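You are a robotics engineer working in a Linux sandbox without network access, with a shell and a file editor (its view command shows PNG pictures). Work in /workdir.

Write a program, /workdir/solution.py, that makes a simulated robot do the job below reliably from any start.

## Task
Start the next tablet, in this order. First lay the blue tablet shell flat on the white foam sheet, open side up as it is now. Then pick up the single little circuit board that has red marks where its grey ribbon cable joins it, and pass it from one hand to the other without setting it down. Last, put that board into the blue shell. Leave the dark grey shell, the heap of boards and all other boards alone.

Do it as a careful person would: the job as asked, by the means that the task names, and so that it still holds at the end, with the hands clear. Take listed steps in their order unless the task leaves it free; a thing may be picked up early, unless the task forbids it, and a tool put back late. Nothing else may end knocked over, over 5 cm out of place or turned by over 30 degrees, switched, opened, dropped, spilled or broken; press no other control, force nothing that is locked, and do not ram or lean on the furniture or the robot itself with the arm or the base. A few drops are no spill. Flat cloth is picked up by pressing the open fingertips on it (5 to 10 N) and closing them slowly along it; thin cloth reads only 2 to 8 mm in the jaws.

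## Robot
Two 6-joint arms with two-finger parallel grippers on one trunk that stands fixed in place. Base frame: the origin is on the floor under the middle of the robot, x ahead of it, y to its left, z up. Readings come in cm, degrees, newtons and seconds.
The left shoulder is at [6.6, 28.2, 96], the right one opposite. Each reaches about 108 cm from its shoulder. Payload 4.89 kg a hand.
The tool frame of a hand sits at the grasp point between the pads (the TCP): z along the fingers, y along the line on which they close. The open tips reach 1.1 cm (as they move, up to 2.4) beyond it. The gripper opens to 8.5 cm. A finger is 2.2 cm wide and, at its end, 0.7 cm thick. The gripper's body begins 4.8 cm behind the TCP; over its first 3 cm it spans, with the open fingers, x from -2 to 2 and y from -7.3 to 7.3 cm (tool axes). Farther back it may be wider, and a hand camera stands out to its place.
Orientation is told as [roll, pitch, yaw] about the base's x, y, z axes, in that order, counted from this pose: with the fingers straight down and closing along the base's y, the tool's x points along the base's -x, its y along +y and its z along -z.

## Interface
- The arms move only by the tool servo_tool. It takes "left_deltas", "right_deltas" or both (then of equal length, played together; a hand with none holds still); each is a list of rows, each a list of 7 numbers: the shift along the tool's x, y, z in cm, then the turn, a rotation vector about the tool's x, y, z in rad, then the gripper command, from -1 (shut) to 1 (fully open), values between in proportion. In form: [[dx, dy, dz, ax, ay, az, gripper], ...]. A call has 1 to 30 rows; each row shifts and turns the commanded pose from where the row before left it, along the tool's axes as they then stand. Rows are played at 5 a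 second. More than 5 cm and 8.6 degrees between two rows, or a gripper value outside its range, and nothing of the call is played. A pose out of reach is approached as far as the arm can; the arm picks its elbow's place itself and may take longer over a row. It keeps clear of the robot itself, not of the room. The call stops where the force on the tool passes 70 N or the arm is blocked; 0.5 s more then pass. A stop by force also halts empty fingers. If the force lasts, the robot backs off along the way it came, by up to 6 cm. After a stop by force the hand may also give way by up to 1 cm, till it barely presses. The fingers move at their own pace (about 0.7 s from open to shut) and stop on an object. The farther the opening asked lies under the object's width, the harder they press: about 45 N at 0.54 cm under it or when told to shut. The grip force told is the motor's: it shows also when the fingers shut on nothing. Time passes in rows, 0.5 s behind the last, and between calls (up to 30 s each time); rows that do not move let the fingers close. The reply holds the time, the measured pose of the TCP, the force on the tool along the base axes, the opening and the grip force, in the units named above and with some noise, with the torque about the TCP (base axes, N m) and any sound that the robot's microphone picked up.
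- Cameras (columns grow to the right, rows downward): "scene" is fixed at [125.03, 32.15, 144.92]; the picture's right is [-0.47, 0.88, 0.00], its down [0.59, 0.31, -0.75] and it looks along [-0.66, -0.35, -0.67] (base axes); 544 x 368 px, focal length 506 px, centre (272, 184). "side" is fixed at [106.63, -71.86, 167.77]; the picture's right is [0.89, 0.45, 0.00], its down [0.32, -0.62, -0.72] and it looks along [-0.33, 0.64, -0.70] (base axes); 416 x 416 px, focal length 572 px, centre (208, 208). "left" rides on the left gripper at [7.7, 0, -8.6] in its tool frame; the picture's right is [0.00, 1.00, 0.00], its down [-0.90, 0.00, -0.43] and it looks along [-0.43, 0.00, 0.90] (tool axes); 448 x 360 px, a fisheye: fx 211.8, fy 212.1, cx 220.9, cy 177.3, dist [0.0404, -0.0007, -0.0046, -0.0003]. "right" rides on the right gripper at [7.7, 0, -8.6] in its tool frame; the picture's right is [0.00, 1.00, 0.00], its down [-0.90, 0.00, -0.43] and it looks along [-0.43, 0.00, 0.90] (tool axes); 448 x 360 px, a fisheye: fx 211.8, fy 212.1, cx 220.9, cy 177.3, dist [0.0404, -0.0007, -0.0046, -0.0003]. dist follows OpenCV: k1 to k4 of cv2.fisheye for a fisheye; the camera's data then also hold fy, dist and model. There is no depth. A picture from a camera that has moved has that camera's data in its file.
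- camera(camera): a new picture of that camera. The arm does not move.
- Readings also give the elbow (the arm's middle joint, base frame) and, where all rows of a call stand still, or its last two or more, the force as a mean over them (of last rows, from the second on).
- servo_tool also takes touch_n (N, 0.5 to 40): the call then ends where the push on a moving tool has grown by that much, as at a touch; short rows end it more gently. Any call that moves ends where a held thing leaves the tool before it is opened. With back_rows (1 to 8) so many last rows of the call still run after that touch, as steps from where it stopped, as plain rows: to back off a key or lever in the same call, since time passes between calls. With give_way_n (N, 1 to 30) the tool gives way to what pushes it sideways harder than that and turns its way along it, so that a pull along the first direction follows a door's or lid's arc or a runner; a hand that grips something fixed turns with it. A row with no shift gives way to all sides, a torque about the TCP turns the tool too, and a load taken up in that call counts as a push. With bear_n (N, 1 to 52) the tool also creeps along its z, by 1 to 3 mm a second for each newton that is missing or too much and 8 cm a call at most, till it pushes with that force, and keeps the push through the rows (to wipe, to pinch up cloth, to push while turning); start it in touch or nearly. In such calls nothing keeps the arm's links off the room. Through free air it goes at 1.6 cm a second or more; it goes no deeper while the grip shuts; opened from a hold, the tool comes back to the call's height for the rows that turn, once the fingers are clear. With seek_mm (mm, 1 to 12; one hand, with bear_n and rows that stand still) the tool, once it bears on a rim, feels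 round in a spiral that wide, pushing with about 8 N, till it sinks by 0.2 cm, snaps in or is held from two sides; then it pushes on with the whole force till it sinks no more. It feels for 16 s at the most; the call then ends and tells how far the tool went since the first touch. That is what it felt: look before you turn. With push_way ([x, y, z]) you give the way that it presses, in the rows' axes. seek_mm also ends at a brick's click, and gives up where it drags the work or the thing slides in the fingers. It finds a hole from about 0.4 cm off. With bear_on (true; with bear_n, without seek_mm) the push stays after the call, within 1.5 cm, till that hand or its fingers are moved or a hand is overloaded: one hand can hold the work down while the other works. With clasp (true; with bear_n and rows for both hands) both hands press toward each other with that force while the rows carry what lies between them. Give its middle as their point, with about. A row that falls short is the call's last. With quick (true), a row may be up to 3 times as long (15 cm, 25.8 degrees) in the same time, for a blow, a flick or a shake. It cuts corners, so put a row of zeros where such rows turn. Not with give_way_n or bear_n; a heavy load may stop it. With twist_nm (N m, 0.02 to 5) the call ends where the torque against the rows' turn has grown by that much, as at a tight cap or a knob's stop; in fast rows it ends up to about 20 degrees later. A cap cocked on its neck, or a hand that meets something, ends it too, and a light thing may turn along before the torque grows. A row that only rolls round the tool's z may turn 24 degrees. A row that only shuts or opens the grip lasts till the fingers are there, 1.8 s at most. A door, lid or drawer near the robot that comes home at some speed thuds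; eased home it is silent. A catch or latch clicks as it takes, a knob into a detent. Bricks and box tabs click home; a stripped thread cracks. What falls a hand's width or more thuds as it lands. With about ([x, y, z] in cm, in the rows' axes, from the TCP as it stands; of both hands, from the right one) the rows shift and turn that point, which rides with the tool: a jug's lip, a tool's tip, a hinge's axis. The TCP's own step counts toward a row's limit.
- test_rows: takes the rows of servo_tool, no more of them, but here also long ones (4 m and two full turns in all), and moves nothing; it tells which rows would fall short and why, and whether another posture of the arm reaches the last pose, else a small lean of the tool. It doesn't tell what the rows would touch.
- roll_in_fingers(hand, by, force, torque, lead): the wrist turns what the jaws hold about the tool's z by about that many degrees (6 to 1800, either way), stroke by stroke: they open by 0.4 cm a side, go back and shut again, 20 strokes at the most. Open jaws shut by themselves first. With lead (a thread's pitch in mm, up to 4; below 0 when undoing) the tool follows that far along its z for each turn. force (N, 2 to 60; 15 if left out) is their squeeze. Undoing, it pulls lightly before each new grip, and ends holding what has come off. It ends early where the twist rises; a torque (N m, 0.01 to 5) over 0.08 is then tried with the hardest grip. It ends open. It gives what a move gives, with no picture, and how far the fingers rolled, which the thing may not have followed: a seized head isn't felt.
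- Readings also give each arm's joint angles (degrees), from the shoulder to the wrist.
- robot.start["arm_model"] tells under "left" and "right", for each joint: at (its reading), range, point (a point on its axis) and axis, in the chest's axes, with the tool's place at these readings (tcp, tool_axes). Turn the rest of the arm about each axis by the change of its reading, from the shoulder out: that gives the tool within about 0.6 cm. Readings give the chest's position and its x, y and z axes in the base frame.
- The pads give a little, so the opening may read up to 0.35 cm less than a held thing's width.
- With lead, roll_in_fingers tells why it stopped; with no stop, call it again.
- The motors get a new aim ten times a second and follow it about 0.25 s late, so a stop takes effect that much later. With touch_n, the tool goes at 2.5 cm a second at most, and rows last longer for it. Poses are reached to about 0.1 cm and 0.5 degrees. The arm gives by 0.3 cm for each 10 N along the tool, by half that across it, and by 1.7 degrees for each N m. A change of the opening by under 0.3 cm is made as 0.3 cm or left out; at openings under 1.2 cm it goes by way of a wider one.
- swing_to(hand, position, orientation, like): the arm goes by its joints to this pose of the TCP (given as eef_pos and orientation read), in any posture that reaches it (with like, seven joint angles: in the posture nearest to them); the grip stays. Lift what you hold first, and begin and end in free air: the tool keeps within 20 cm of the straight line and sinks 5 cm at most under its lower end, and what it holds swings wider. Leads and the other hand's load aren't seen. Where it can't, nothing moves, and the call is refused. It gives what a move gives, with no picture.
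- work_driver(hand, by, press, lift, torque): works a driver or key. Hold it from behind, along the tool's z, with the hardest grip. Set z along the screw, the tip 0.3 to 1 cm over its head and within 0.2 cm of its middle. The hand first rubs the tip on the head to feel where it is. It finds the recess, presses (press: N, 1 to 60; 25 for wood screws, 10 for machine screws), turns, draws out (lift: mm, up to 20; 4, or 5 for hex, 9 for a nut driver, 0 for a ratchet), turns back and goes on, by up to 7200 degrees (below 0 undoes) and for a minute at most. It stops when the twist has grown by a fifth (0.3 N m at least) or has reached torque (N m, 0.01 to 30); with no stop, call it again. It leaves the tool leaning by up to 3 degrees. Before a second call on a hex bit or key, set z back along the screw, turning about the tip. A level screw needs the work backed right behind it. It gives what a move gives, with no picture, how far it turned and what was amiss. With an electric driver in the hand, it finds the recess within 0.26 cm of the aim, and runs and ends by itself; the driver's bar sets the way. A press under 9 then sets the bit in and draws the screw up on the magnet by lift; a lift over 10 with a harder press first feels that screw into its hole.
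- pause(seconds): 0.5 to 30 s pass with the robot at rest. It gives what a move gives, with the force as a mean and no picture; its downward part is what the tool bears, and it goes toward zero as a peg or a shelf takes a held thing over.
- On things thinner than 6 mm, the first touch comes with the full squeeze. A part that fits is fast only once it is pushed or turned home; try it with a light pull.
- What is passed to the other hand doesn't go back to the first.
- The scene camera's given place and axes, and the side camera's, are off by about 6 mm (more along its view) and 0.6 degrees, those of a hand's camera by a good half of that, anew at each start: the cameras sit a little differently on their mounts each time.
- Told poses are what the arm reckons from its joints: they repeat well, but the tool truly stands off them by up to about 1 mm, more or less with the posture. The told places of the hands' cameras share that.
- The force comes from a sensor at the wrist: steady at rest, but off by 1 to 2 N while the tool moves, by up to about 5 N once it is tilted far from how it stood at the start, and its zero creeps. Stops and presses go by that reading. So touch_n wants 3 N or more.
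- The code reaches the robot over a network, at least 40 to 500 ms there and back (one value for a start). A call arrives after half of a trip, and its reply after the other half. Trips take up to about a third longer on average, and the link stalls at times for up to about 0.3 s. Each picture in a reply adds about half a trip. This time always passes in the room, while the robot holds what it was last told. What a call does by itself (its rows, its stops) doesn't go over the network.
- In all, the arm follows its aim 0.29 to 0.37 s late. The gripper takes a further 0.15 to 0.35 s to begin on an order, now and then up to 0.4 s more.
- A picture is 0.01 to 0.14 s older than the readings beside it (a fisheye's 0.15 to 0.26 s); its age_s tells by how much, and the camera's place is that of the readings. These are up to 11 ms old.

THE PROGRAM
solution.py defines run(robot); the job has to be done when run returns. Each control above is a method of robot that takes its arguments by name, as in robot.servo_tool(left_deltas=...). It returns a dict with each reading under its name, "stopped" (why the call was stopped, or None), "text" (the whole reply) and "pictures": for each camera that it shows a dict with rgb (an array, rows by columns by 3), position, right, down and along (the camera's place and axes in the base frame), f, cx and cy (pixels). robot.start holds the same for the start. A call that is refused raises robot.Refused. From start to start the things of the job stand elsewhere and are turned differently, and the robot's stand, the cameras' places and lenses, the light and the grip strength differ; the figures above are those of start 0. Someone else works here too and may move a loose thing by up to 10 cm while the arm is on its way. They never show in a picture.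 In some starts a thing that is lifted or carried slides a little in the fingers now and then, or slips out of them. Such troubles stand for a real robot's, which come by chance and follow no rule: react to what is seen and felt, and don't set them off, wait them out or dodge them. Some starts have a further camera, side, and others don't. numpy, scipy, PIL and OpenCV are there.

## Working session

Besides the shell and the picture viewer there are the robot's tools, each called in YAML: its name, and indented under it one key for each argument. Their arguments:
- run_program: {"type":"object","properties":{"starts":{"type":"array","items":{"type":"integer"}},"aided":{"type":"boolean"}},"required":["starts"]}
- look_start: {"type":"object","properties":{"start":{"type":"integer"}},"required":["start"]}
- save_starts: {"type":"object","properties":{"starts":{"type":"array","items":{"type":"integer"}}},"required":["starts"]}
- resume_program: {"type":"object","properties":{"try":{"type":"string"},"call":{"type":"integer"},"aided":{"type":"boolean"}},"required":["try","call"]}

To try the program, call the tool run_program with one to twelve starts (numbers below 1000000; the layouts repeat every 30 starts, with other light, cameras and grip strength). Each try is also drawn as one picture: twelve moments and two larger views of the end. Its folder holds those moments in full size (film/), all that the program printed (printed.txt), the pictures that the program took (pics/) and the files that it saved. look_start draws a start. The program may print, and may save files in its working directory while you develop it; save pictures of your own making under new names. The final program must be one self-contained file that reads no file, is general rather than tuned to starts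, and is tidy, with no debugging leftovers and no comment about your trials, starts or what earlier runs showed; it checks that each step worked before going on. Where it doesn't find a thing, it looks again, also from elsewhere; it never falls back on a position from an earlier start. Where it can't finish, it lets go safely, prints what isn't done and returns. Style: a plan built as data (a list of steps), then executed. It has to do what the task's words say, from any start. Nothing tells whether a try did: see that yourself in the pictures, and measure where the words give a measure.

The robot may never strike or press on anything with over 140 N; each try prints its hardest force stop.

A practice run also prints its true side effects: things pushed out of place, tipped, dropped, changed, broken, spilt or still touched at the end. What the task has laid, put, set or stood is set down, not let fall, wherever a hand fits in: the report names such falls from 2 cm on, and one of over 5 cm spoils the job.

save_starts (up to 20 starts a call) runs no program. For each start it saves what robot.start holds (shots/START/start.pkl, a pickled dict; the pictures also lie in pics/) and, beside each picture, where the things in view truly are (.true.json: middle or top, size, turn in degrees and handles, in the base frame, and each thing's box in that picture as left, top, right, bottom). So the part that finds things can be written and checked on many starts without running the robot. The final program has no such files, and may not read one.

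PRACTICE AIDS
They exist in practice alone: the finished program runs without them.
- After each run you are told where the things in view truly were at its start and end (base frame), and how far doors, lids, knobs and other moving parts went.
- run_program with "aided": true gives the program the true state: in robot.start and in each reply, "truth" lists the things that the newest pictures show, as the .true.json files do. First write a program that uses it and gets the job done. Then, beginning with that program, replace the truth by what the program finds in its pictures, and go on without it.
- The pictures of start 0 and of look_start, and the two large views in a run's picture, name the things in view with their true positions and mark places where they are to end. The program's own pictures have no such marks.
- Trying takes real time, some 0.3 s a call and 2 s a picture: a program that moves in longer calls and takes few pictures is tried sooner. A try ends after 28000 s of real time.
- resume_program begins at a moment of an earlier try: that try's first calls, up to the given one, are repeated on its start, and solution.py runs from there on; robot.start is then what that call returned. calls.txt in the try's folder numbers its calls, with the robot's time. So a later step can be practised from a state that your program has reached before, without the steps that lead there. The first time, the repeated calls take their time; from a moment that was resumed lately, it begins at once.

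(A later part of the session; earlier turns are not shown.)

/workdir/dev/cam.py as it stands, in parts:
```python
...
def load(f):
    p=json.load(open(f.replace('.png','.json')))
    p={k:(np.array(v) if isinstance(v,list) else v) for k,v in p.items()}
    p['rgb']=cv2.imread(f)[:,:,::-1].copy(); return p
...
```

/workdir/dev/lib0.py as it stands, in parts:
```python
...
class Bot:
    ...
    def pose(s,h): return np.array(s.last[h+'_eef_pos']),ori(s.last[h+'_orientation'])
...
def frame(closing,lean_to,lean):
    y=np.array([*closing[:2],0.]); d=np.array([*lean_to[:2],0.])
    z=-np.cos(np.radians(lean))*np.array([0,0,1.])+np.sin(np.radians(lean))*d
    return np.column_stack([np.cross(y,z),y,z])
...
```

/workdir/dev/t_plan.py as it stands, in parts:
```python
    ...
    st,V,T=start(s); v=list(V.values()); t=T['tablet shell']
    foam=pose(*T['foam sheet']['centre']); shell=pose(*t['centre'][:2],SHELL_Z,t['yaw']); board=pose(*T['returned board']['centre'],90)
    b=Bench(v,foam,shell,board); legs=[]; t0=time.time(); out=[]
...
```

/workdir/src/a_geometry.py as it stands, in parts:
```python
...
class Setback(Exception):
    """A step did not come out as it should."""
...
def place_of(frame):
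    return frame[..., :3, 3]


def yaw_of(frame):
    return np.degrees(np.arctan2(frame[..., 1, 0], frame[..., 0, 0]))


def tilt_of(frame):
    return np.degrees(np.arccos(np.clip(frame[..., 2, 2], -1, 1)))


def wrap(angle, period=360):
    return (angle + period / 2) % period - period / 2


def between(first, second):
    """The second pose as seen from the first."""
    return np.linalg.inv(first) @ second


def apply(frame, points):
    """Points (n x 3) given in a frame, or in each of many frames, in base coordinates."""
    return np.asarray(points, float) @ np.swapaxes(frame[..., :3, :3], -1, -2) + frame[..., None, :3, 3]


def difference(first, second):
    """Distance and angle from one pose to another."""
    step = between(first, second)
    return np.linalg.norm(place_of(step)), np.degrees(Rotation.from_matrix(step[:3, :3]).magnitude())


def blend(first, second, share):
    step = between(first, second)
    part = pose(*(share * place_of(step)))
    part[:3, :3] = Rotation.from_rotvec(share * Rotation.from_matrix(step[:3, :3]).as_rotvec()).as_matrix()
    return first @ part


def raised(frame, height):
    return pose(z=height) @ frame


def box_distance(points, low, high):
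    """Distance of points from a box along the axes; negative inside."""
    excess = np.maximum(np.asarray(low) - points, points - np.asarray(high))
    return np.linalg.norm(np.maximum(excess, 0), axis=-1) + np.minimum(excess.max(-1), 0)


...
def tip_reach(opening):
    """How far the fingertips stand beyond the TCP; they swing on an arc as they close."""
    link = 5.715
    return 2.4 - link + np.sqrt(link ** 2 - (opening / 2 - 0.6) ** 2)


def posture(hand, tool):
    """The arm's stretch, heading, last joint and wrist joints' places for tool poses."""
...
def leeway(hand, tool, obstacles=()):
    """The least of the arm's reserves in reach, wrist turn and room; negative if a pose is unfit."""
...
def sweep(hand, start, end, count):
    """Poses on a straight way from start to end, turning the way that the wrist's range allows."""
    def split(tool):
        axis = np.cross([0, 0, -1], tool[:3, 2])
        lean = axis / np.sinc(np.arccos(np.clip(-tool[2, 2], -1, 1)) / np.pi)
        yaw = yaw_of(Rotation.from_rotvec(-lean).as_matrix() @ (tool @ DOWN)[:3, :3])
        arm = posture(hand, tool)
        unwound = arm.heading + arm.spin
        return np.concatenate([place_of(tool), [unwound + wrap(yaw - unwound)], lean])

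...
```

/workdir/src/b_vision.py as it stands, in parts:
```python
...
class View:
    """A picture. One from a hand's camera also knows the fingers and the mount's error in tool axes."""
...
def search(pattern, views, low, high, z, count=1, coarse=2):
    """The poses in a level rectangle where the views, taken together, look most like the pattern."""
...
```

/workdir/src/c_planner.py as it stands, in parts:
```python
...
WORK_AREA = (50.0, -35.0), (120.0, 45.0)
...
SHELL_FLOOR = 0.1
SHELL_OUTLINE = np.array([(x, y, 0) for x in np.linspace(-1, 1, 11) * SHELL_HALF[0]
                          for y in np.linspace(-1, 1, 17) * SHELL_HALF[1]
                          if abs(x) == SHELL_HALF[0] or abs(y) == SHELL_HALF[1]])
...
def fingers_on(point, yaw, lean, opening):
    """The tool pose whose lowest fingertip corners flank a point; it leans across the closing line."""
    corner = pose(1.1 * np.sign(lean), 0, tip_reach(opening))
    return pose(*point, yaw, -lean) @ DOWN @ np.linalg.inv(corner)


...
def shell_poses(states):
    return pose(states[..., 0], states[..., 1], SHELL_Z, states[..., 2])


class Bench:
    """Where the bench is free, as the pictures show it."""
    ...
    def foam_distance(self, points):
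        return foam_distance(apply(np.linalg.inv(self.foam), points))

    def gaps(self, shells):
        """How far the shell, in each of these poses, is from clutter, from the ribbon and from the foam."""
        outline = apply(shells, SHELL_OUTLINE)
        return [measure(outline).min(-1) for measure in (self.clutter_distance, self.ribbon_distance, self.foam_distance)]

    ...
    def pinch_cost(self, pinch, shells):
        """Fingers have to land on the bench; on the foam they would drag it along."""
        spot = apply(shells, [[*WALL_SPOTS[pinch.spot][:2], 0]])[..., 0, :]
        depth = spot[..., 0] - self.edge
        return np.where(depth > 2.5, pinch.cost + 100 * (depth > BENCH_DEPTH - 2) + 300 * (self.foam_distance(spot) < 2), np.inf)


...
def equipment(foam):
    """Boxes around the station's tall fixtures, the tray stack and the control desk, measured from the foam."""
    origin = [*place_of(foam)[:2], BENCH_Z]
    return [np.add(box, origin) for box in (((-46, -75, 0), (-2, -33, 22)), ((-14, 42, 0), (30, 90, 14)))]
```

View /workdir/v/a.png

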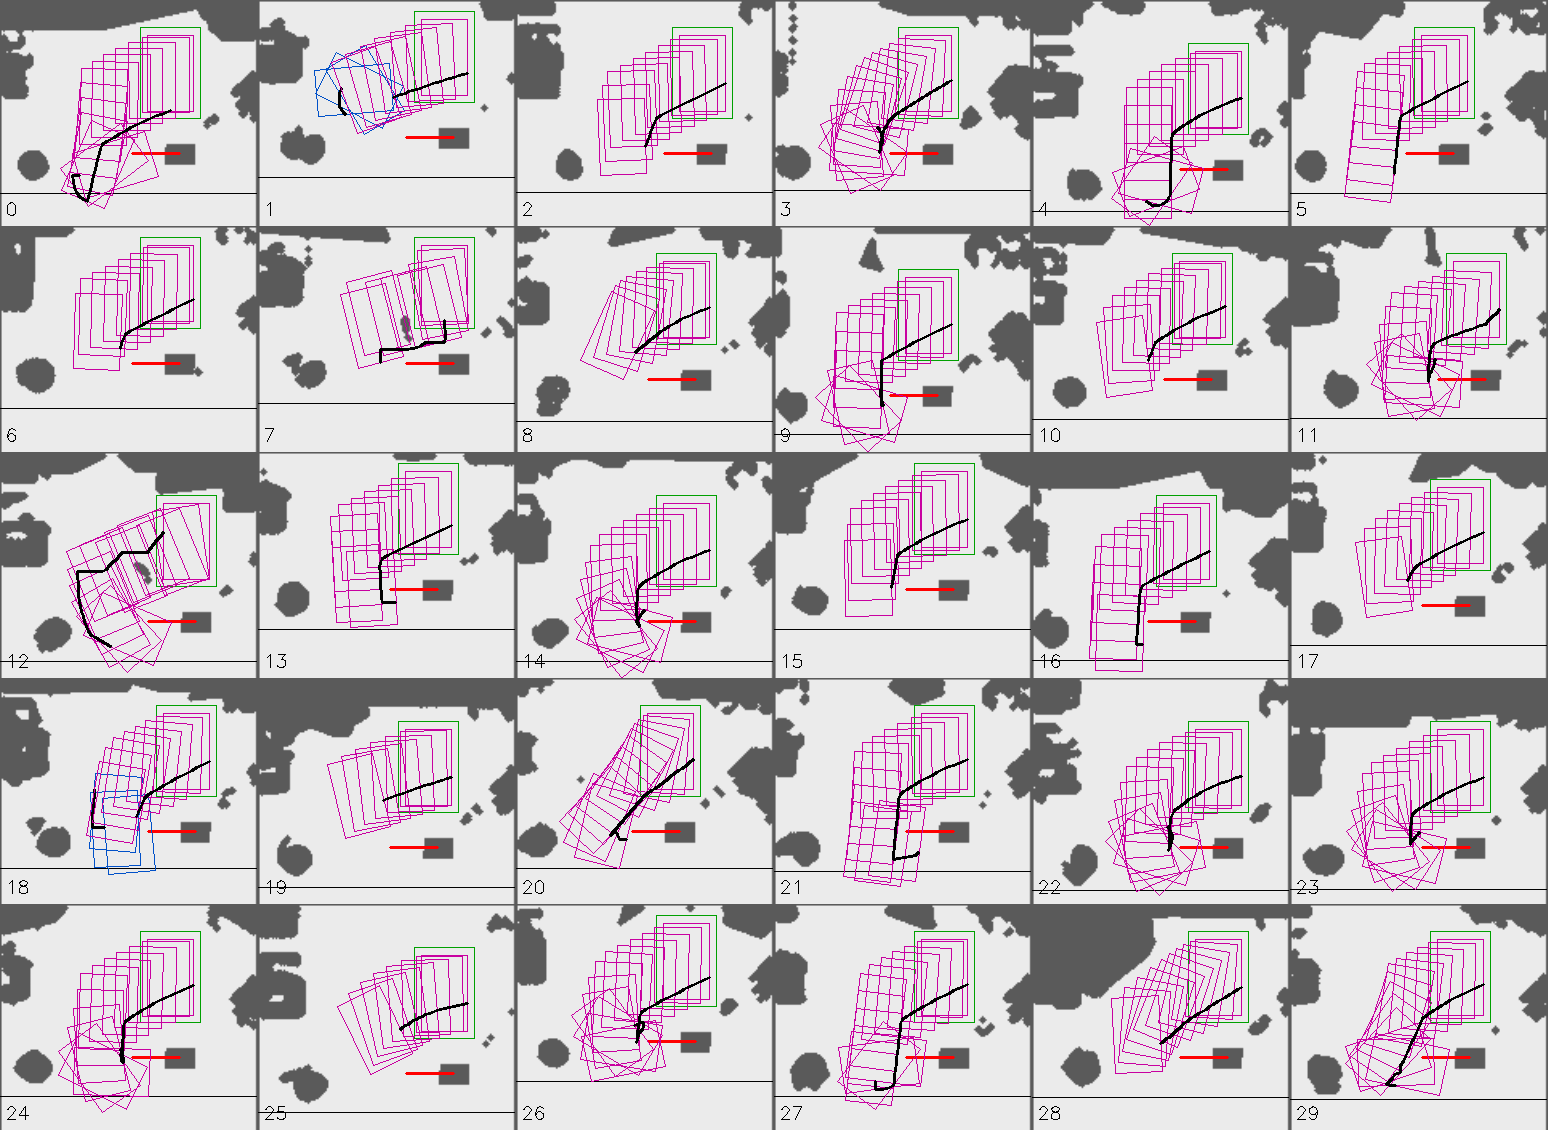

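```bash
cd /workdir; sed -i 's/300 \* (self.foam_distance(spot) < 2)/300 * (self.foam_distance(spot) < 0.7)/; s/np.where(depth > 2.5,/np.where(depth > 3.5,/' src/c_planner.py
cat > src/d_arms.py <<'EOF'
# ---------------------------------------------------------------- moving and looking

WIDE_OPEN, SHUT = 8.5, 0.0
TRAVEL_Z = BENCH_Z + 11
PARKED = {"left": pose(50, 38, 106) @ DOWN, "right": pose(50, -26, 106) @ DOWN}
OTHER = {"left": "right", "right": "left"}
TOUCH_N = 4


class Arms:
    """The robot's two arms and its cameras."""

    def __init__(self, robot):
        self.robot, self.readings = robot, robot.start
        self.asked = {hand: WIDE_OPEN for hand in SIDE}
        self.mounts = {hand: np.zeros(3) for hand in SIDE}
        self.fixed_cameras = [name for name in robot.start["pictures"] if name not in SIDE]
        self.obstacles = []

    def tool(self, hand):
        roll, pitch, yaw = self.readings[hand + "_orientation"]
        return pose(*self.readings[hand + "_eef_pos"], yaw, pitch, roll) @ DOWN

    def opening(self, hand):
        return self.readings[hand + "_opening"]

    def fits(self, hand, tools):
        return np.min(leeway(hand, np.asarray(tools), self.obstacles)) >= 0

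    def look(self, camera):
        picture = self.robot.camera(camera=camera)["pictures"][camera]
        if camera not in SIDE:
            return View(picture)
        return View(picture, self.tool(camera), self.opening(camera), self.mounts[camera])

    def play(self, hand, rows, **options):
        """Play rows. True if they ended at a touch that was asked for; any other stop is a setback."""
        for first in range(0, len(rows), 30):
            self.readings = self.robot.servo_tool(**{hand + "_deltas": rows[first:first + 30]}, **options)
            stopped = self.readings["stopped"]
            if stopped and "touch_n" in options and "as was asked" in stopped:
                return True
            if stopped:
                raise Setback(f"the {hand} arm stopped: {stopped}")
        return False

    def row(self, hand, step=np.eye(4)):
        turn = Rotation.from_matrix(step[:3, :3]).as_rotvec()
        return [float(value) for value in (*place_of(step), *turn, 2 * self.asked[hand] / WIDE_OPEN - 1)]

    def follow(self, hand, poses, pace=2.0, **options):
        """Move through the poses by at most pace cm a row, and come to rest."""
        way = [self.tool(hand)]
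        for target in poses:
            start = way[-1]
            distance, angle = difference(start, target)
            count = int(np.ceil(max(distance / pace, angle / min(2 + 3 * pace, 8)) - 0.02))
            way += [blend(start, target, (index + 1) / count) for index in range(count)]
        rows = [self.row(hand, between(*pair)) for pair in zip(way, way[1:])]
        return self.play(hand, rows + [self.row(hand)], **options)

    def creep(self, hand, target, pace=0.5):
        """Move slowly where nothing should be met."""
        if self.follow(hand, [target], pace, touch_n=2 * TOUCH_N):
            raise Setback(f"the {hand} hand met something")

    def feel_down(self, hand, depth):
        """Sink till the tool touches. True if it did so within the depth."""
        return self.follow(hand, [raised(self.tool(hand), -depth)], 0.15, touch_n=TOUCH_N)

    def rise(self, hand, height, pace=1.0):
        self.follow(hand, [raised(self.tool(hand), height)], pace)

    def grip(self, hand, opening):
        self.asked[hand] = opening
        self.play(hand, [self.row(hand)] * 4)
        return self.opening(hand)

    def travel(self, hand, target, opening=None):
        """Take an empty hand to a pose in free air, over whatever lies on the bench."""
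        start = self.tool(hand)
        distance, angle = difference(start, target)
        if distance < 0.5 and angle < 2 and opening in (None, self.asked[hand]):
            return
        ways = []
        for level in (TRAVEL_Z, TRAVEL_Z + 9, TRAVEL_Z + 18):
            first, last = (raised(tool, max(level - tool[2, 3], 0)) for tool in (start, target))
            ends = np.array([first, last])
            count = int(max(difference(*ends)[0] / 3.5, np.ptp(posture(hand, ends).spin) / 7, angle / 7)) + 1
            ways.append([first, *sweep(hand, first, last, count), target])
        way = max(ways, key=lambda poses: min(np.min(leeway(hand, np.array(poses), self.obstacles)), -0.5))
        if way[0][2, 3] > start[2, 3] + 1:
            self.follow(hand, way[:1])
        self.asked[hand] = self.asked[hand] if opening is None else opening
        self.follow(hand, way[1:], 4.0)
        distance, angle = difference(self.tool(hand), target)
        if distance > 1.5 or angle > 5:
            raise Setback(f"the {hand} arm did not get where it was sent")

    def park(self, hand):
        self.travel(hand, PARKED[hand], WIDE_OPEN)

    def viewpoint(self, hand, point, distance, spin, slant=0):
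        """A tool pose from which the hand's camera sees a point, or None.

        spin turns the hand from the arm's direction; slant is the angle from straight ahead toward the fingers.
        """
        heading = np.degrees(np.arctan2(point[1] - SIDE[hand] * ARM_BASE[1], point[0] - ARM_BASE[0]))
        target = pose(*HAND_CAMERA) @ pose(pitch=-slant) @ pose(z=distance) @ pose(pitch=slant)
        for lean in range(0, 45, 5):
            tool = pose(*point, heading, -lean) @ pose(yaw=spin) @ DOWN @ np.linalg.inv(target)
            if self.fits(hand, tool):
                return tool
        return None

    def look_at(self, hand, point, distance, spin, slant=0):
        tool = self.viewpoint(hand, point, distance, spin, slant)
        if tool is None:
            raise Setback(f"the {hand} hand cannot look there")
        self.travel(hand, tool, WIDE_OPEN)
        return self.look(hand)


EOF
cat > src/e_job.py <<'EOF'
# ---------------------------------------------------------------- the job

GIVER, TAKER = "right", "left"
LOOKOUTS = [(78, 16, 112, 90), (70, 8, 110, 0), (84, 10, 106, -70), (72, 22, 114, 40)]
GOOD_MATCH, RED_MATCH = 0.62, 0.3
PINCH_OPENING, BOARD_OPENING = 2.0, 4.0
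LOW_CARRY, HIGH_CARRY = 0.5, 3.5
FOAM_THICKNESS = 0.28
RIBBON_UP = -22
SHELL_IN_HAND = (0.7, 0.7, 1.0, 3.0, 5.0, 5.0)
BOARD_IN_HAND = (0.3, 0.6, 0.4, 3.0, 3.0, 8.0)
BOARD_LOOSE = (2.0, 2.0, 1.0, 15.0, 3.0, 3.0)


def board_grip(end, lean, along, depth):
    """The tool's pose in the board's frame: on its long edges at one end (-1 or 1), leaning out over that end.

    The lowest corner of the fingertips lies `along` from the board's middle and `depth` under its top.
    An upright hand has its camera outward, away from the other hand; a flat one has it on top.
    """
    upright = lean < 30
    tool = pose(0, end * along, -depth, roll=-end * lean) @ pose(yaw=(-90 if upright else 90) * end) @ DOWN
    return tool @ pose(-1.1 if upright else 1.1, 0, -tip_reach(2 * BOARD_HALF[0]))


GRIP_ON_SPONGE = board_grip(-1, 0, 3.05, 0.75)
GRIP_ON_BENCH = board_grip(-1, 15, 2.5, BOARD_THICKNESS)
GRIP_FROM_HAND = board_grip(1, 68, 0.95, 1.0)
GRIPS_AFTER_PASS = [board_grip(end, lean, 1.0, BOARD_THICKNESS) for lean in (15, 35, 45) for end in (1, -1)]


def level(frame, z):
    return pose(*place_of(frame)[:2], z, yaw_of(frame))


def within(shell, points, margin):
    return np.all(box_distance(apply(np.linalg.inv(shell), points)[..., :2], -SHELL_HALF, SHELL_HALF) < -margin)


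class Job:
    """What is known about the things, and the steps that act on them. A pose of None means: not known."""

    def __init__(self, robot):
        self.arms = Arms(robot)
        self.foam = self.shell = self.board = None
        self.holder = self.in_hand = self.picked_from = None
        self.passed = self.finished = False
        self.views, self.surveys, self.calibrated, self.mishaps = [], 0, set(), []

    # -- looking

    def overview(self):
        """Pictures of the whole bench as it is now, each time from another place."""
        if not self.views:
            x, y, z, yaw = LOOKOUTS[self.surveys % len(LOOKOUTS)]
            self.surveys += 1
            for hand in SIDE:
                if self.holder is None:
                    self.use(hand)
                    self.arms.travel(hand, pose(x, SIDE[hand] * y + 6, z, -SIDE[hand] * yaw) @ DOWN, WIDE_OPEN)
                    self.views.append(self.arms.look(hand))
                    self.arms.park(hand)
            self.views += [self.arms.look(name) for name in self.arms.fixed_cameras]
        return self.views

    def use(self, hand):
        """Make room for a hand."""
        if self.holder != OTHER[hand]:
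            self.arms.park(OTHER[hand])

    def find(self, pattern, z, name):
        views = self.overview()
        sightings = [fit(pattern, views, guess) for guess in search(pattern, views, *WORK_AREA, z, count=2)]
        best = max(sightings, key=lambda sighting: sighting.score, default=None)
        if best is None or best.score < 0.5:
            raise Setback(f"the {name} is not to be seen")
        return best.pose

    def find_foam(self):
        foam = self.find(FOAM, FOAM_Z, "foam sheet")
        self.foam = pose(*place_of(foam), wrap(yaw_of(foam), 180))
        self.arms.obstacles = equipment(self.foam)

    def find_board(self):
        heights = (BOARD_ON_SPONGE_Z, BENCH_Z + 0.5)
        sightings = [fit(BOARD, [view], guess) for view in self.overview() for z in heights
                     for guess in search(BOARD, [view], *WORK_AREA, z)]
        tried = []
        for sighting in sorted(sightings, key=lambda sighting: -sighting.score):
            spot = place_of(sighting.pose)
            if len(tried) == 3 or any(np.linalg.norm(spot[:2] - other[:2]) < 3 for other in tried):
                continue
            tried.append(spot)
            hand = self.hand_for(spot)
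            view = self.arms.look_at(hand, spot, 19, 0, 10)
            close = max((fit(BOARD, [view], guess) for z in heights
                         for guess in search(BOARD, [view], spot[:2] - 7, spot[:2] + 7, z, coarse=1)),
                        key=lambda sighting: sighting.score)
            if close.score > GOOD_MATCH and fit(MARKS, [view], close.pose, (0.1, 0.1, 0, 0, 0, 0), blurs=(1.5,)).score > RED_MATCH:
                board = self.measure_board(hand, close.pose, [view])
                if OTHER[hand] not in self.calibrated:
                    self.measure_board(OTHER[hand], board, [])
                self.board = board
                return
        raise Setback("the board with the red marks is not to be seen")

    def measure_board(self, hand, guess, views):
        """The board's pose from several sides. The first time, that also shows how the camera sits on the hand."""
        self.use(hand)
        new = hand not in self.calibrated
        for distance, spin, slant in ((17, 80, 0), (17, 0, 32), (17, -80, 0))[:3 if new else 1]:
            views = views + [self.arms.look_at(hand, place_of(guess), distance, spin, slant)]
        mount = self.arms.mounts[hand]
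        sighting = fit(BOARD, views, guess, LYING if new else BOARD_LOOSE, mount if new else None, (5.0, 3.0, 1.5))
        if sighting.score < GOOD_MATCH or np.linalg.norm(mount) > 1.5:
            mount *= not new
            raise Setback("the pictures of the board do not agree")
        self.calibrated.add(hand)
        self.views += views
        return sighting.pose

    def hand_for(self, point):
        hand = "left" if point[1] > 12 else "right"
        self.use(hand)
        return hand

    def find_shell(self):
        guess = self.find(SHELL, SHELL_Z, "blue shell")
        hand = self.hand_for(place_of(guess))
        view = self.arms.look_at(hand, place_of(guess), 28, 0, 5)
        shell = self.refit(SHELL, view, guess, "blue shell")
        self.views += [view, self.look_at_foam()]
        self.shell = shell

    @staticmethod
    def refit(pattern, view, guess, name, freedom=LYING):
        sighting = fit(pattern, [view], guess, freedom, blurs=(5.0, 3.0, 1.5))
        if sighting.score < GOOD_MATCH:
            raise Setback(f"the {name} is not where it was expected")
        return sighting.pose

    def look_at_foam(self):
        self.use("right")
        view = self.arms.look_at("right", place_of(self.foam), 27, 65, 5)
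        foam, self.foam = self.foam, None
        self.foam = self.refit(FOAM_BORDER, view, foam, "foam sheet")
        return view

    # -- the shell

    def shell_on_foam(self):
        return foam_distance(apply(between(self.foam, self.shell), SHELL_OUTLINE)).max() < 1.0

    def move_shell(self):
        """Carry the shell to the foam, or to where another pinch can take over."""
        self.put_board_back()
        bench = Bench(self.overview(), self.foam, self.shell, self.board)
        leg = plan_leg(bench, self.shell, self.arms.obstacles, self.mishaps)
        hand = leg.pinch.hand
        shell, self.shell, self.views = self.shell, None, []
        self.use(hand)
        try:
            self.carry_shell(bench, leg, self.pinch_shell(leg.pinch, shell))
        finally:
            self.let_go(hand, PINCH_OPENING)
        shell = shell_poses(leg.path[-1])
        if bench.gaps(shell)[2] < 0:
            self.shell = self.refit(SHELL, self.look_at_foam(), raised(shell, FOAM_THICKNESS), "blue shell")

    def pinch_shell(self, pinch, shell):
        """Shut the fingers on the shell's wall; returns the tool's pose in the shell's frame."""
        arms, hand, planned = self.arms, pinch.hand, shell
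        arms.travel(hand, raised(shell @ pinch.tool, 7), PINCH_OPENING)
        for height in (2.0, 0.6):
            shell = self.refit(SHELL, arms.look(hand), shell, "blue shell")
            distance, angle = difference(planned, shell)
            if distance > 1.5 or angle > 6:
                raise Setback("the blue shell has moved")
            arms.creep(hand, raised(shell @ pinch.tool, height))
        touched = arms.feel_down(hand, 1.1)
        if not touched or arms.tool(hand)[2, 3] > (shell @ pinch.tool)[2, 3] + 0.45:
            self.mishaps.append(pinch.spot)
            raise Setback("the fingers did not come down beside the shell's wall")
        if not 0.08 < arms.grip(hand, SHUT) < 0.9:
            self.mishaps.append(pinch.spot)
            raise Setback("the fingers missed the shell's wall")
        return between(shell, arms.tool(hand))

    def carry_shell(self, bench, leg, grip):
        """Slide the shell out from under the ribbon if need be, lift it, and carry it along the path."""
        arms, hand = self.arms, leg.pinch.hand
        path = shell_poses(leg.path)
        path[0] = arms.tool(hand) @ np.linalg.inv(grip)
        _, ribbon, foam = bench.gaps(path)
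        free = np.flatnonzero(ribbon < 1.5).max(initial=-1) + 1
        if free:
            free = min(free, len(path) - 1)
            arms.follow(hand, raised(path[:free + 1], LOW_CARRY) @ grip, 1.0)
        near = max(free, np.argmax(np.append(foam[:-1] < 3, True)) - 1)
        for first, last in ((free, near), (near, len(path) - 1)):
            arms.follow(hand, raised(path[first:last + 1], HIGH_CARRY) @ grip, 1.3)
            grip = self.shell_grip(hand, grip)
        floor = raised(path[-1], FOAM_THICKNESS if foam[-1] < 0 else 0)
        arms.follow(hand, [raised(floor, HIGH_CARRY) @ grip, raised(floor, 1.2) @ grip], 0.6)

    def shell_grip(self, hand, grip):
        """See how the shell hangs in the fingers now."""
        tool = self.arms.tool(hand)
        shell = self.refit(SHELL, self.arms.look(hand), tool @ np.linalg.inv(grip), "blue shell", SHELL_IN_HAND)
        if self.arms.opening(hand) < 0.08 or shell[2, 3] < SHELL_Z + 1:
            raise Setback("the shell has slipped out of the fingers")
        return between(shell, tool)

    def let_go(self, hand, opening):
        """Set down whatever the hand holds, and lift the fingers clear."""
        arms = self.arms
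        if arms.asked[hand] == SHUT and arms.opening(hand) > 0.08:
            arms.feel_down(hand, arms.tool(hand)[2, 3] - BENCH_Z - 1)
            arms.rise(hand, 0.1)
            arms.grip(hand, opening)
        arms.rise(hand, 3)

    # -- the board

    def board_in_shell(self):
        corners = [(x * BOARD_HALF[0], y * BOARD_HALF[1], 0) for x in (-1, 1) for y in (-1, 1)]
        return (self.passed and self.holder is None and self.board[2, 3] < BENCH_Z + 2
                and within(self.shell, apply(self.board, corners), 0))

    def pick_board(self):
        arms, hand = self.arms, TAKER if self.passed else GIVER
        on_sponge = self.board[2, 3] > BOARD_ON_SPONGE_Z - 1
        board = level(self.board, BOARD_ON_SPONGE_Z if on_sponge else self.board[2, 3])
        grips = GRIPS_AFTER_PASS if self.passed else [GRIP_ON_SPONGE if on_sponge else GRIP_ON_BENCH]
        grips = [pose(yaw=turn) @ grip for turn in (0, -13, 13) for grip in grips]
        grip = next((grip for grip in grips if arms.fits(hand, board @ grip)), None)
        if grip is None:
            raise Setback(f"the {hand} hand cannot get at the board")
        self.board, self.views = None, []
        self.use(hand)
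        arms.travel(hand, raised(board @ grip, 6), 6.0)
        try:
            for height in (2.0, 0.9):
                board = self.refit(BOARD, arms.look(hand), board, "board")
                arms.asked[hand] = BOARD_OPENING
                arms.creep(hand, raised(board @ grip, height))
            if on_sponge:
                arms.follow(hand, [board @ grip], 0.3)
            else:
                arms.feel_down(hand, 1.6)
                self.scoop(hand)
            arms.grip(hand, SHUT)
            self.picked_from = arms.tool(hand)
            self.holder, self.in_hand = hand, between(self.picked_from, board)
            self.carry_board([raised(board, 1.0), raised(board, 1.7) @ pose(pitch=RIBBON_UP)], 0.6)
            self.see_held_board()
        except Setback:
            self.holder = None
            self.let_go(hand, BOARD_OPENING)
            raise

    def scoop(self, hand):
        """Close the fingers slowly while they bear lightly on the surface."""
        rows = []
        for opening in np.linspace(BOARD_OPENING, 1.8, 8):
            self.arms.asked[hand] = opening
            rows.append(self.arms.row(hand))
        self.arms.play(hand, rows, bear_n=6)

    def holds_board(self, hand):
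        return self.arms.asked[hand] == SHUT and abs(self.arms.opening(hand) - 2 * BOARD_HALF[0]) < 0.45

    def carry_board(self, poses, pace):
        self.arms.follow(self.holder, np.array(poses) @ np.linalg.inv(self.in_hand), pace)

    def see_held_board(self, *hands):
        """Measure how the board sits in the fingers now."""
        if not self.holds_board(self.holder):
            raise Setback("the board is not in the fingers")
        tool = self.arms.tool(self.holder)
        views = [self.arms.look(hand) for hand in (self.holder, *hands)]
        sighting = fit(BOARD, views, tool @ self.in_hand, BOARD_IN_HAND, blurs=(4.0, 2.5, 1.5))
        if sighting.score > 0.5:
            self.in_hand = between(tool, sighting.pose)
        self.board = tool @ self.in_hand

    def put_board_back(self):
        """Free the hand that holds the board: it goes back where it was picked up, or down where it is."""
        if self.holder:
            hand, self.holder = self.holder, None
            if not self.passed:
                self.arms.follow(hand, [raised(self.picked_from, 2.5)], 1.5)
            self.let_go(hand, BOARD_OPENING)
            self.board, self.views = None, []
            raise Setback("the board had to be put down again")

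    def berths(self):
        """Level poses of the board on the shell's floor that have the ribbon inside too, the roomiest first."""
        floor = BENCH_Z + FOAM_THICKNESS + SHELL_FLOOR + BOARD_THICKNESS
        axis = pose(*place_of(self.shell)[:2], floor, wrap(yaw_of(self.shell) + 90, 180))
        poses = [axis @ pose(x, y, 0, yaw) for yaw in (25, 32, 18, 40) for x, y in ((-5.5, -2.5), (-7, -2.5), (-7.5, -1))]
        poses += [axis @ pose(yaw=yaw) @ pose(x) for yaw in (0, 20, -20, 180, 160, -160) for x in (-6, -8)]
        return [berth for berth in poses if within(self.shell, apply(berth, [(0, 0, 0), (RIBBON_TIP, 0, 0)]), 0.7)]

    def pass_board(self):
        """Hand the board over, low above the shell, with its ribbon held up clear of the rim."""
        arms = self.arms
        stations = [raised(berth, 4.0) @ pose(pitch=RIBBON_UP, roll=roll) for roll in (25, 30, 20) for berth in self.berths()]
        station = next((station for station in stations if arms.fits(GIVER, station @ np.linalg.inv(self.in_hand))
                        and arms.fits(TAKER, station @ GRIP_FROM_HAND)), None)
        if station is None:
            raise Setback("there is no place where both hands reach the board")
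        now = arms.tool(GIVER) @ self.in_hand
        if difference(now, station)[0] > 2:
            tools = [frame @ np.linalg.inv(self.in_hand) for frame in (now, raised(station, 0.7))]
            arms.follow(GIVER, sweep(GIVER, *tools, 20), 1.3)
        self.carry_board([station], 1.0)
        self.see_held_board()
        try:
            arms.travel(TAKER, raised(self.board @ GRIP_FROM_HAND @ pose(z=-10), 3), BOARD_OPENING + 0.4)
            arms.follow(TAKER, [self.board @ GRIP_FROM_HAND @ pose(z=-3.5)], 1.2)
            self.see_held_board(TAKER)
            arms.creep(TAKER, self.board @ GRIP_FROM_HAND, 0.4)
            arms.grip(TAKER, SHUT)
            if not self.holds_board(TAKER):
                raise Setback(f"the {TAKER} hand did not get the board")
        except Setback:
            arms.grip(TAKER, BOARD_OPENING + 0.4)
            arms.follow(TAKER, [arms.tool(TAKER) @ pose(z=-6)], 1.0)
            raise
        arms.grip(GIVER, BOARD_OPENING)
        self.holder, self.in_hand, self.passed = TAKER, between(arms.tool(TAKER), self.board), True
        away = pose(*(self.board[:3, :3] @ (0, -1.5, 0))) @ arms.tool(GIVER)
        arms.follow(GIVER, [away @ pose(z=-2), raised(away @ pose(z=-4), 6)], 1.0)
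        arms.park(GIVER)

    def put_board(self):
        """Lower the board onto the shell's floor, as flat as the arm's room allows, and let go."""
        arms, hand = self.arms, self.holder
        self.see_held_board()
        grip = np.linalg.inv(self.in_hand)
        steep = tilt_of(grip @ DOWN) < 50
        rolls = [0] if steep else (15, 20, 25, 30)
        berths = sorted(self.berths(), key=lambda berth: sum(difference(level(self.board, berth[2, 3]), berth)))
        landings = [raised(berth, BOARD_HALF[1] * np.sin(np.radians(roll))) @ pose(roll=roll) for berth in berths for roll in rolls]
        landing = next((landing for landing in landings if arms.fits(hand, landing @ grip)), None)
        if landing is None:
            raise Setback(f"the {hand} hand does not reach into the shell")
        above = raised(landing, max(self.board[2, 3] - landing[2, 3], 3)) @ pose(pitch=RIBBON_UP)
        arms.follow(hand, sweep(hand, arms.tool(hand), above @ grip, 1 + int(sum(difference(self.board, above)) / 5)), 1.0)
        self.carry_board([raised(landing, 1.5) @ pose(pitch=RIBBON_UP + 4), raised(landing, 0.8)], 0.6)
        self.holder = self.board = None
        self.let_go(hand, BOARD_OPENING)
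        self.board = level(landing, berths[0][2, 3])

    def finish(self):
        """Look the result over from above, and take both hands away."""
        view = self.look_at_foam()
        shell, self.shell = self.shell, None
        self.shell = self.refit(SHELL, view, shell, "blue shell")
        board, self.board = self.board, None
        self.board = self.refit(BOARD, view, board, "board")
        for hand in SIDE:
            self.arms.park(hand)
        self.finished = True

    def recover(self):
        """After a setback nothing seen before is trusted to be where it was."""
        self.views = []
        if self.holder and not self.holds_board(self.holder):
            self.holder = self.board = None


Step = namedtuple("Step", "name act done tries")
PLAN = [
    Step("find the foam sheet", Job.find_foam, lambda job: job.foam is not None, 5),
    Step("find the board with the red marks", Job.find_board, lambda job: job.board is not None, 10),
    Step("find the blue shell", Job.find_shell, lambda job: job.shell is not None, 12),
    Step("lay the shell on the foam", Job.move_shell, Job.shell_on_foam, 10),
    Step("pick up the board", Job.pick_board, lambda job: job.holder or job.board_in_shell(), 8),
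    Step("pass the board to the other hand", Job.pass_board, lambda job: job.passed, 6),
    Step("put the board into the shell", Job.put_board, Job.board_in_shell, 5),
    Step("check the result and clear the hands", Job.finish, lambda job: job.finished, 4),
]


def run(robot):
    """Do the first step of the plan that is not done, till none is left; a setback can undo an earlier one."""
    job, tries = Job(robot), dict.fromkeys(PLAN, 0)
    while step := next((step for step in PLAN if not step.done(job)), None):
        if tries[step] == step.tries:
            give_up(job, step)
            return
        tries[step] += 1
        try:
            step.act(job)
        except (Setback, robot.Refused) as trouble:
            print(f"Trying to {step.name}: {trouble}.")
            job.recover()
    print("Done: the shell lies on the foam, and the board, passed from hand to hand, lies in the shell.")


def give_up(job, step):
    for action in (job.put_board_back, lambda: job.arms.park("left"), lambda: job.arms.park("right")):
        try:
            action()
        except (Setback, job.arms.robot.Refused) as trouble:
            print(f"While letting go: {trouble}.")
    print("Not done: " + "; ".join(later.name for later in PLAN[PLAN.index(step):]) + ".")
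EOF
cat > dev/harness.py <<'EOF'


# ======== DEV HARNESS (not part of the final program) ========
import pickle as _pk, time as _tm, traceback as _tb
np.set_printoptions(precision=2, suppress=True, linewidth=220)
_T = {}; _fits = []; _now = [0]
def _log(*a):
    with open('log.txt', 'a') as f: print('%6.1f' % _now[0], *a, file=f)
def _p(P): return np.array([*P[:3, 3], *Rotation.from_matrix(P[:3, :3]).as_euler('xyz', degrees=True)[::-1]])
def _truth(r):
    seen = {}
    for t in r.get('truth', []) or []: seen.setdefault(t['name'], t)
    out = []
    for n, t in seen.items():
        if n in ('tablet shell', 'returned board', 'foam sheet', 'sponge', 'screw shaker', 'wrist strap'):
            k = (t['centre'], t.get('yaw'), t.get('tilt'), t.get('foot_top_z'))
            o = _T.get(n)
            if o is None or k != (o['centre'], o.get('yaw'), o.get('tilt'), o.get('foot_top_z')): out.append('%s%s' % (n.split()[-1 if n != 'foam sheet' else 0], k))
            _T[n] = t
    return ' '.join(out)
class _Robot:
    def __init__(s, r): s.r = r; s.start = r.start; s.Refused = r.Refused; s.n = 0; _log('start', _truth(r.start))
    def camera(s, **k):
        r = s.r.camera(**k); s.n += 1; _log('#%d cam' % s.n, k['camera'], _truth(r)); return r
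    def servo_tool(s, **k):
        r = s.r.servo_tool(**k); s.n += 1; _now[0] = r['time']; h = 'left' if 'left_deltas' in k else 'right'
        _log('#%d' % s.n, h, len(k[h + '_deltas']), {a: b for a, b in k.items() if 'deltas' not in a} or '', r[h + '_eef_pos'], r[h + '_orientation'], 'F', r[h + '_wrist_force'], 'o', r[h + '_opening'], (r['stopped'] or '')[:50], _truth(r), *[l for l in r['text'].split('\n') if 'sound' in l or 'heard' in l])
        return r
_fit = fit
def fit(pattern, views, guess, freedom=LYING, mount=None, blurs=(3.0, 1.5)):
    r = _fit(pattern, views, guess, freedom, mount, blurs)
    name = [n for n in ('FOAM', 'FOAM_BORDER', 'SHELL', 'BOARD', 'MARKS') if globals()[n] is pattern][0]
    t = _T.get({'S': 'tablet shell', 'F': 'foam sheet'}.get(name[0], 'returned board'))
    e = '' if t is None else np.array([*(r.pose[:3, 3] - t['centre']), wrap(yaw_of(r.pose) - (t.get('yaw') or 0)), tilt_of(r.pose) - (t.get('tilt') or 0)])
    if r.score > 0.55 or len(blurs) != 2:
        _log('  fit', name, len(views), _p(r.pose), 'score %.2f seen %.2f' % (r.score, r.seen), 'ERR', e, '' if mount is None else ('mount', mount))
    if len(blurs) != 2: _fits.append((name, [(v.lens, v.tool, v.opening, None if v.mount is None else v.mount.copy()) for v in views], guess, freedom, mount is not None, blurs, t, r.pose, r.score, _now[0]))
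    return r
_plan = plan_leg
def plan_leg(bench, shell, obstacles, mishaps):
    cv2.imwrite('clutter%d.png' % _now[0], np.uint8(np.clip(bench.clutter[::-1, ::-1] * 40 + 100, 0, 255)))
    l = _plan(bench, shell, obstacles, mishaps); g = bench.gaps(shell_poses(l.path))
    _log('  LEG', l.pinch.hand, 'spot', l.pinch.spot, 'lean %.0f' % (180 - tilt_of(l.pinch.tool)), l.path[0], l.path[-1], 'edge', bench.edge, 'clut %.1f' % g[0].min()); return l
def _wrap(step):
    def act(job):
        _log('=== ', step.name)
        try: step.act(job)
        except Exception as e: _log('!!! ', repr(e)); raise
    return step._replace(act=act)
PLAN = [_wrap(s) for s in PLAN]
_run = run
def run(robot):
    try: _run(_Robot(robot))
    except Exception: _log(_tb.format_exc()); raise
    finally:
        with open('fits.pkl', 'wb') as f: _pk.dump(_fits, f)
EOF
cat > build.sh <<'EOF'
#!/bin/sh
# build.sh [dev]
cd /workdir; cat src/[a-e]_*.py > solution.py; [ "$1" = dev ] && cat dev/harness.py >> solution.py; python3 -c "import solution"; wc -l solution.py
EOF
chmod +x build.sh; ./build.sh dev; cat dev/e7.py | head -40; python3 - <<'EOF'
exec(open('/workdir/dev/common.py').read())
import importlib.util; sp=importlib.util.spec_from_file_location('l','/workdir/dev/lib0.py'); l=importlib.util.module_from_spec(sp); sp.loader.exec_module(l)
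for g,G in ((l.grip(-1,0,3.05,.45),GRIP_ON_SPONGE),(l.grip(1,68,.95,.7),GRIP_FROM_HAND),(l.grip(-1,15,2.5,0),GRIP_ON_BENCH)):
    print(g[0]-[0,0,.2],G[:3,3],np.abs(g[1]-G[:3,:3]).max())
for lean in (0,24,-24):
    T=fingers_on((0,0,0),0,lean,2.0); print(lean,apply(T,[(1.1,0,2.386),(-1.1,0,2.386)]).tolist())
class R: start=pickle.load(open('/workdir/shots/0/start.pkl','rb'))
for fx in (92.1,97.1,102.1):
  for fy in (-13.3,-8.3,-3.3):
    j=Job(R); j.foam=pose(fx,fy,76); j.shell=pose(fx,fy,76.6,90); j.arms.obstacles=equipment(j.foam); o=j.arms.obstacles
    B=j.berths(); out=[]
    for k,b in enumerate(B[:3]):
        S=raised(b,4)@pose(pitch=RIBBON_UP,roll=25)
        out.append([round(float(x),1) for x in (leeway('right',S@GRIP_ON_SPONGE,o),leeway('left',S@GRIP_FROM_HAND,o),*[leeway('left',raised(b,2.2*np.sin(np.radians(r)))@pose(roll=r)@GRIP_FROM_HAND,o) for r in (15,20,25)])])
    bd=pose(fx-25.1,fy-2.7,79.5,90)
    print(fx,fy,len(B),out,round(leeway('right',bd@GRIP_ON_SPONGE,o),1),[None if (v:=j.arms.viewpoint(*a)) is None else round(180-tilt_of(v)) for a in (('right',place_of(j.foam),27,65,5),('left',place_of(bd),17,80,0),('left',place_of(bd),17,0,32),('left',place_of(bd),17,-80,0))])
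EOF
```

```text
1145 solution.py
def run(robot):
    b=Bot(robot)
    t=board(b); c=np.array([*t['centre'][:2],79.3]); B=bframe(t['yaw'])
    gA=grip(-1,0,3.05,0.45)
    b.move('right',[66,c[1],95],rot('z',90)@R0)
    bmove(b,'right',gA,c,B,back=3,open_=3.6)
    bmove(b,'right',gA,c,B,step=0.4,hold=1)
    b.move('right',open_=0,hold=3)
    bmove(b,'right',gA,c+[0,0,1.5],B,step=0.5)
    bmove(b,'right',gA,c+[0,0,2],bframe(90,22))
    H=np.array([74,-4,81.])
    bmove(b,'right',gA,H,bframe(90,22))
    bmove(b,'right',gA,H-[0,0,2.5],bframe(90,18))
    bmove(b,'right',gA,H-[0,0,3.5],B)
    bmove(b,'right',gA,H-[0,0,6],B,step=0.15,touch_n=3)
    b.move('right',open_=3.6,hold=3); p=b.pose('right')[0]
    b.move('right',p+[0,0,5]); b.pic('right')
    for short,press,lean,slow in ((0,0,0,0),(0,6,0,0),(0,6,0,1),(1,0,0,0),(1,6,0,1),(0,15,0,1),(0,6,15,1),(1,6,15,1),(1,6,30,1)):
        t=board(b,'== repick %s'%((short,press,lean,slow),)); c=np.array(t['centre']); c[2]=76.1; B=bframe(t['yaw'])
        g=grip(-1,lean,3.05 if lean==0 else 1.9,0)
        if short: g=grip(-1,lean,1.1 if lean==0 else 0.4,0); g=(rot('z',-90)@g[0],rot('z',-90)@g[1])
        w=4.4 if short else 2.6; o=w+0.7
        bmove(b,'right',g,c,B,back=5,open_=o)
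        bmove(b,'right',g,c+[0,0,0.8],B)
        bmove(b,'right',g,c-[0,0,0.8],B,step=0.15,touch_n=4); p=b.pose('right')[0]; board(b,'down')
        if press:
            gs=[(w+0.7-0.15*i)/4.25-1 for i in ([0,0,0,1,2,3,4,5,6,7,8,8,8] if slow else [0,0,0,9,9,9,9])]
            b.last=robot.servo_tool(right_deltas=[[0]*6+[x] for x in gs],bear_n=press); b.grip['right']=gs[-1]
        else: b.move('right',open_=w-0.6,hold=3)
        board(b,'shut')
        b.move('right',p+[0,0,1.5],step=0.5,hold=2); board(b,'up')
        b.move('right',p+[0,0,0.15],step=0.5); b.move('right',open_=o,hold=3); b.move('right',p+[0,0,5])
[ 0.   -1.95  1.61] [ 0.   -1.95  1.61] 2.220446049250313e-16
[0.   2.72 0.9 ] [-0.    2.72  0.9 ] 2.220446049250313e-16
[ 0.   -2.05  2.26] [ 0.   -2.05  2.26] 2.220446049250313e-16
0 [[-1.1, 0.0, -1.5435909336947162e-05], [1.1, 0.0, -1.5435909336947162e-05]]
24 [[6.278349946528539e-06, 0.0, -1.4101404859356848e-05], [2.0098062851636693, 0.0, 0.8948065133619012]]
-24 [[-2.0098062851636693, 0.0, 0.8948065133619012], [-6.278349946528539e-06, 0.0, -1.4101404859356848e-05]]
92.1 -13.3 20 [[-3.3, 3.0, -1.7, -0.4, 0.8], [-3.2, 3.0, -1.7, -0.4, 0.8], [-2.3, 3.0, -1.7, -0.4, 0.8]] -0.2 [10, 0, 0, 0]
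92.1 -8.3 20 [[-4.0, 3.0, -1.7, -0.4, 0.8], [-4.0, 3.0, -1.7, -0.4, 0.8], [-3.0, 3.0, -1.7, -0.4, 0.8]] 0.6 [10, 0, 0, 0]
92.1 -3.3 20 [[-4.6, 3.0, -1.7, -0.4, 0.8], [-4.6, 3.0, -1.7, -0.4, 0.8], [-3.7, 3.0, -1.7, -0.4, 0.8]] 1.4 [15, 0, 0, 0]
97.1 -13.3 20 [[-3.3, 3.0, -1.7, -0.4, 0.8], [-3.3, 3.0, -1.7, -0.4, 0.8], [-2.3, 3.0, -1.7, -0.4, 0.8]] -0.3 [15, 5, 0, 5]
97.1 -8.3 20 [[-3.9, 3.0, -1.7, -0.4, 0.8], [-3.9, 3.0, -1.7, -0.4, 0.8], [-3.0, 3.0, -1.7, -0.4, 0.8]] 0.4 [20, 0, 0, 0]
97.1 -3.3 20 [[-4.5, 3.0, -1.7, -0.4, 0.8], [-4.6, 3.0, -1.7, -0.4, 0.8], [-3.6, 3.0, -1.7, -0.4, 0.8]] 1.2 [20, 0, 0, 0]
102.1 -13.3 20 [[-3.3, 0.1, -1.9, -2.3, -3.0], [-3.3, 1.4, -1.7, -1.0, -1.7], [-2.3, 2.6, -1.7, -0.4, -0.5]] -0.5 [20, 10, 5, 10]
102.1 -8.3 20 [[-3.9, 2.6, -1.7, -0.4, -0.7], [-3.9, 3.0, -1.7, -0.4, 0.6], [-2.9, 3.0, -1.7, -0.4, 0.8]] 0.3 [25, 5, 0, 5]
102.1 -3.3 20 [[-4.5, 3.0, -1.7, -0.4, 0.8], [-4.5, 3.0, -1.7, -0.4, 0.8], [-3.5, 3.0, -1.7, -0.4, 0.8]] 1.0 [25, 0, 0, 0]
```

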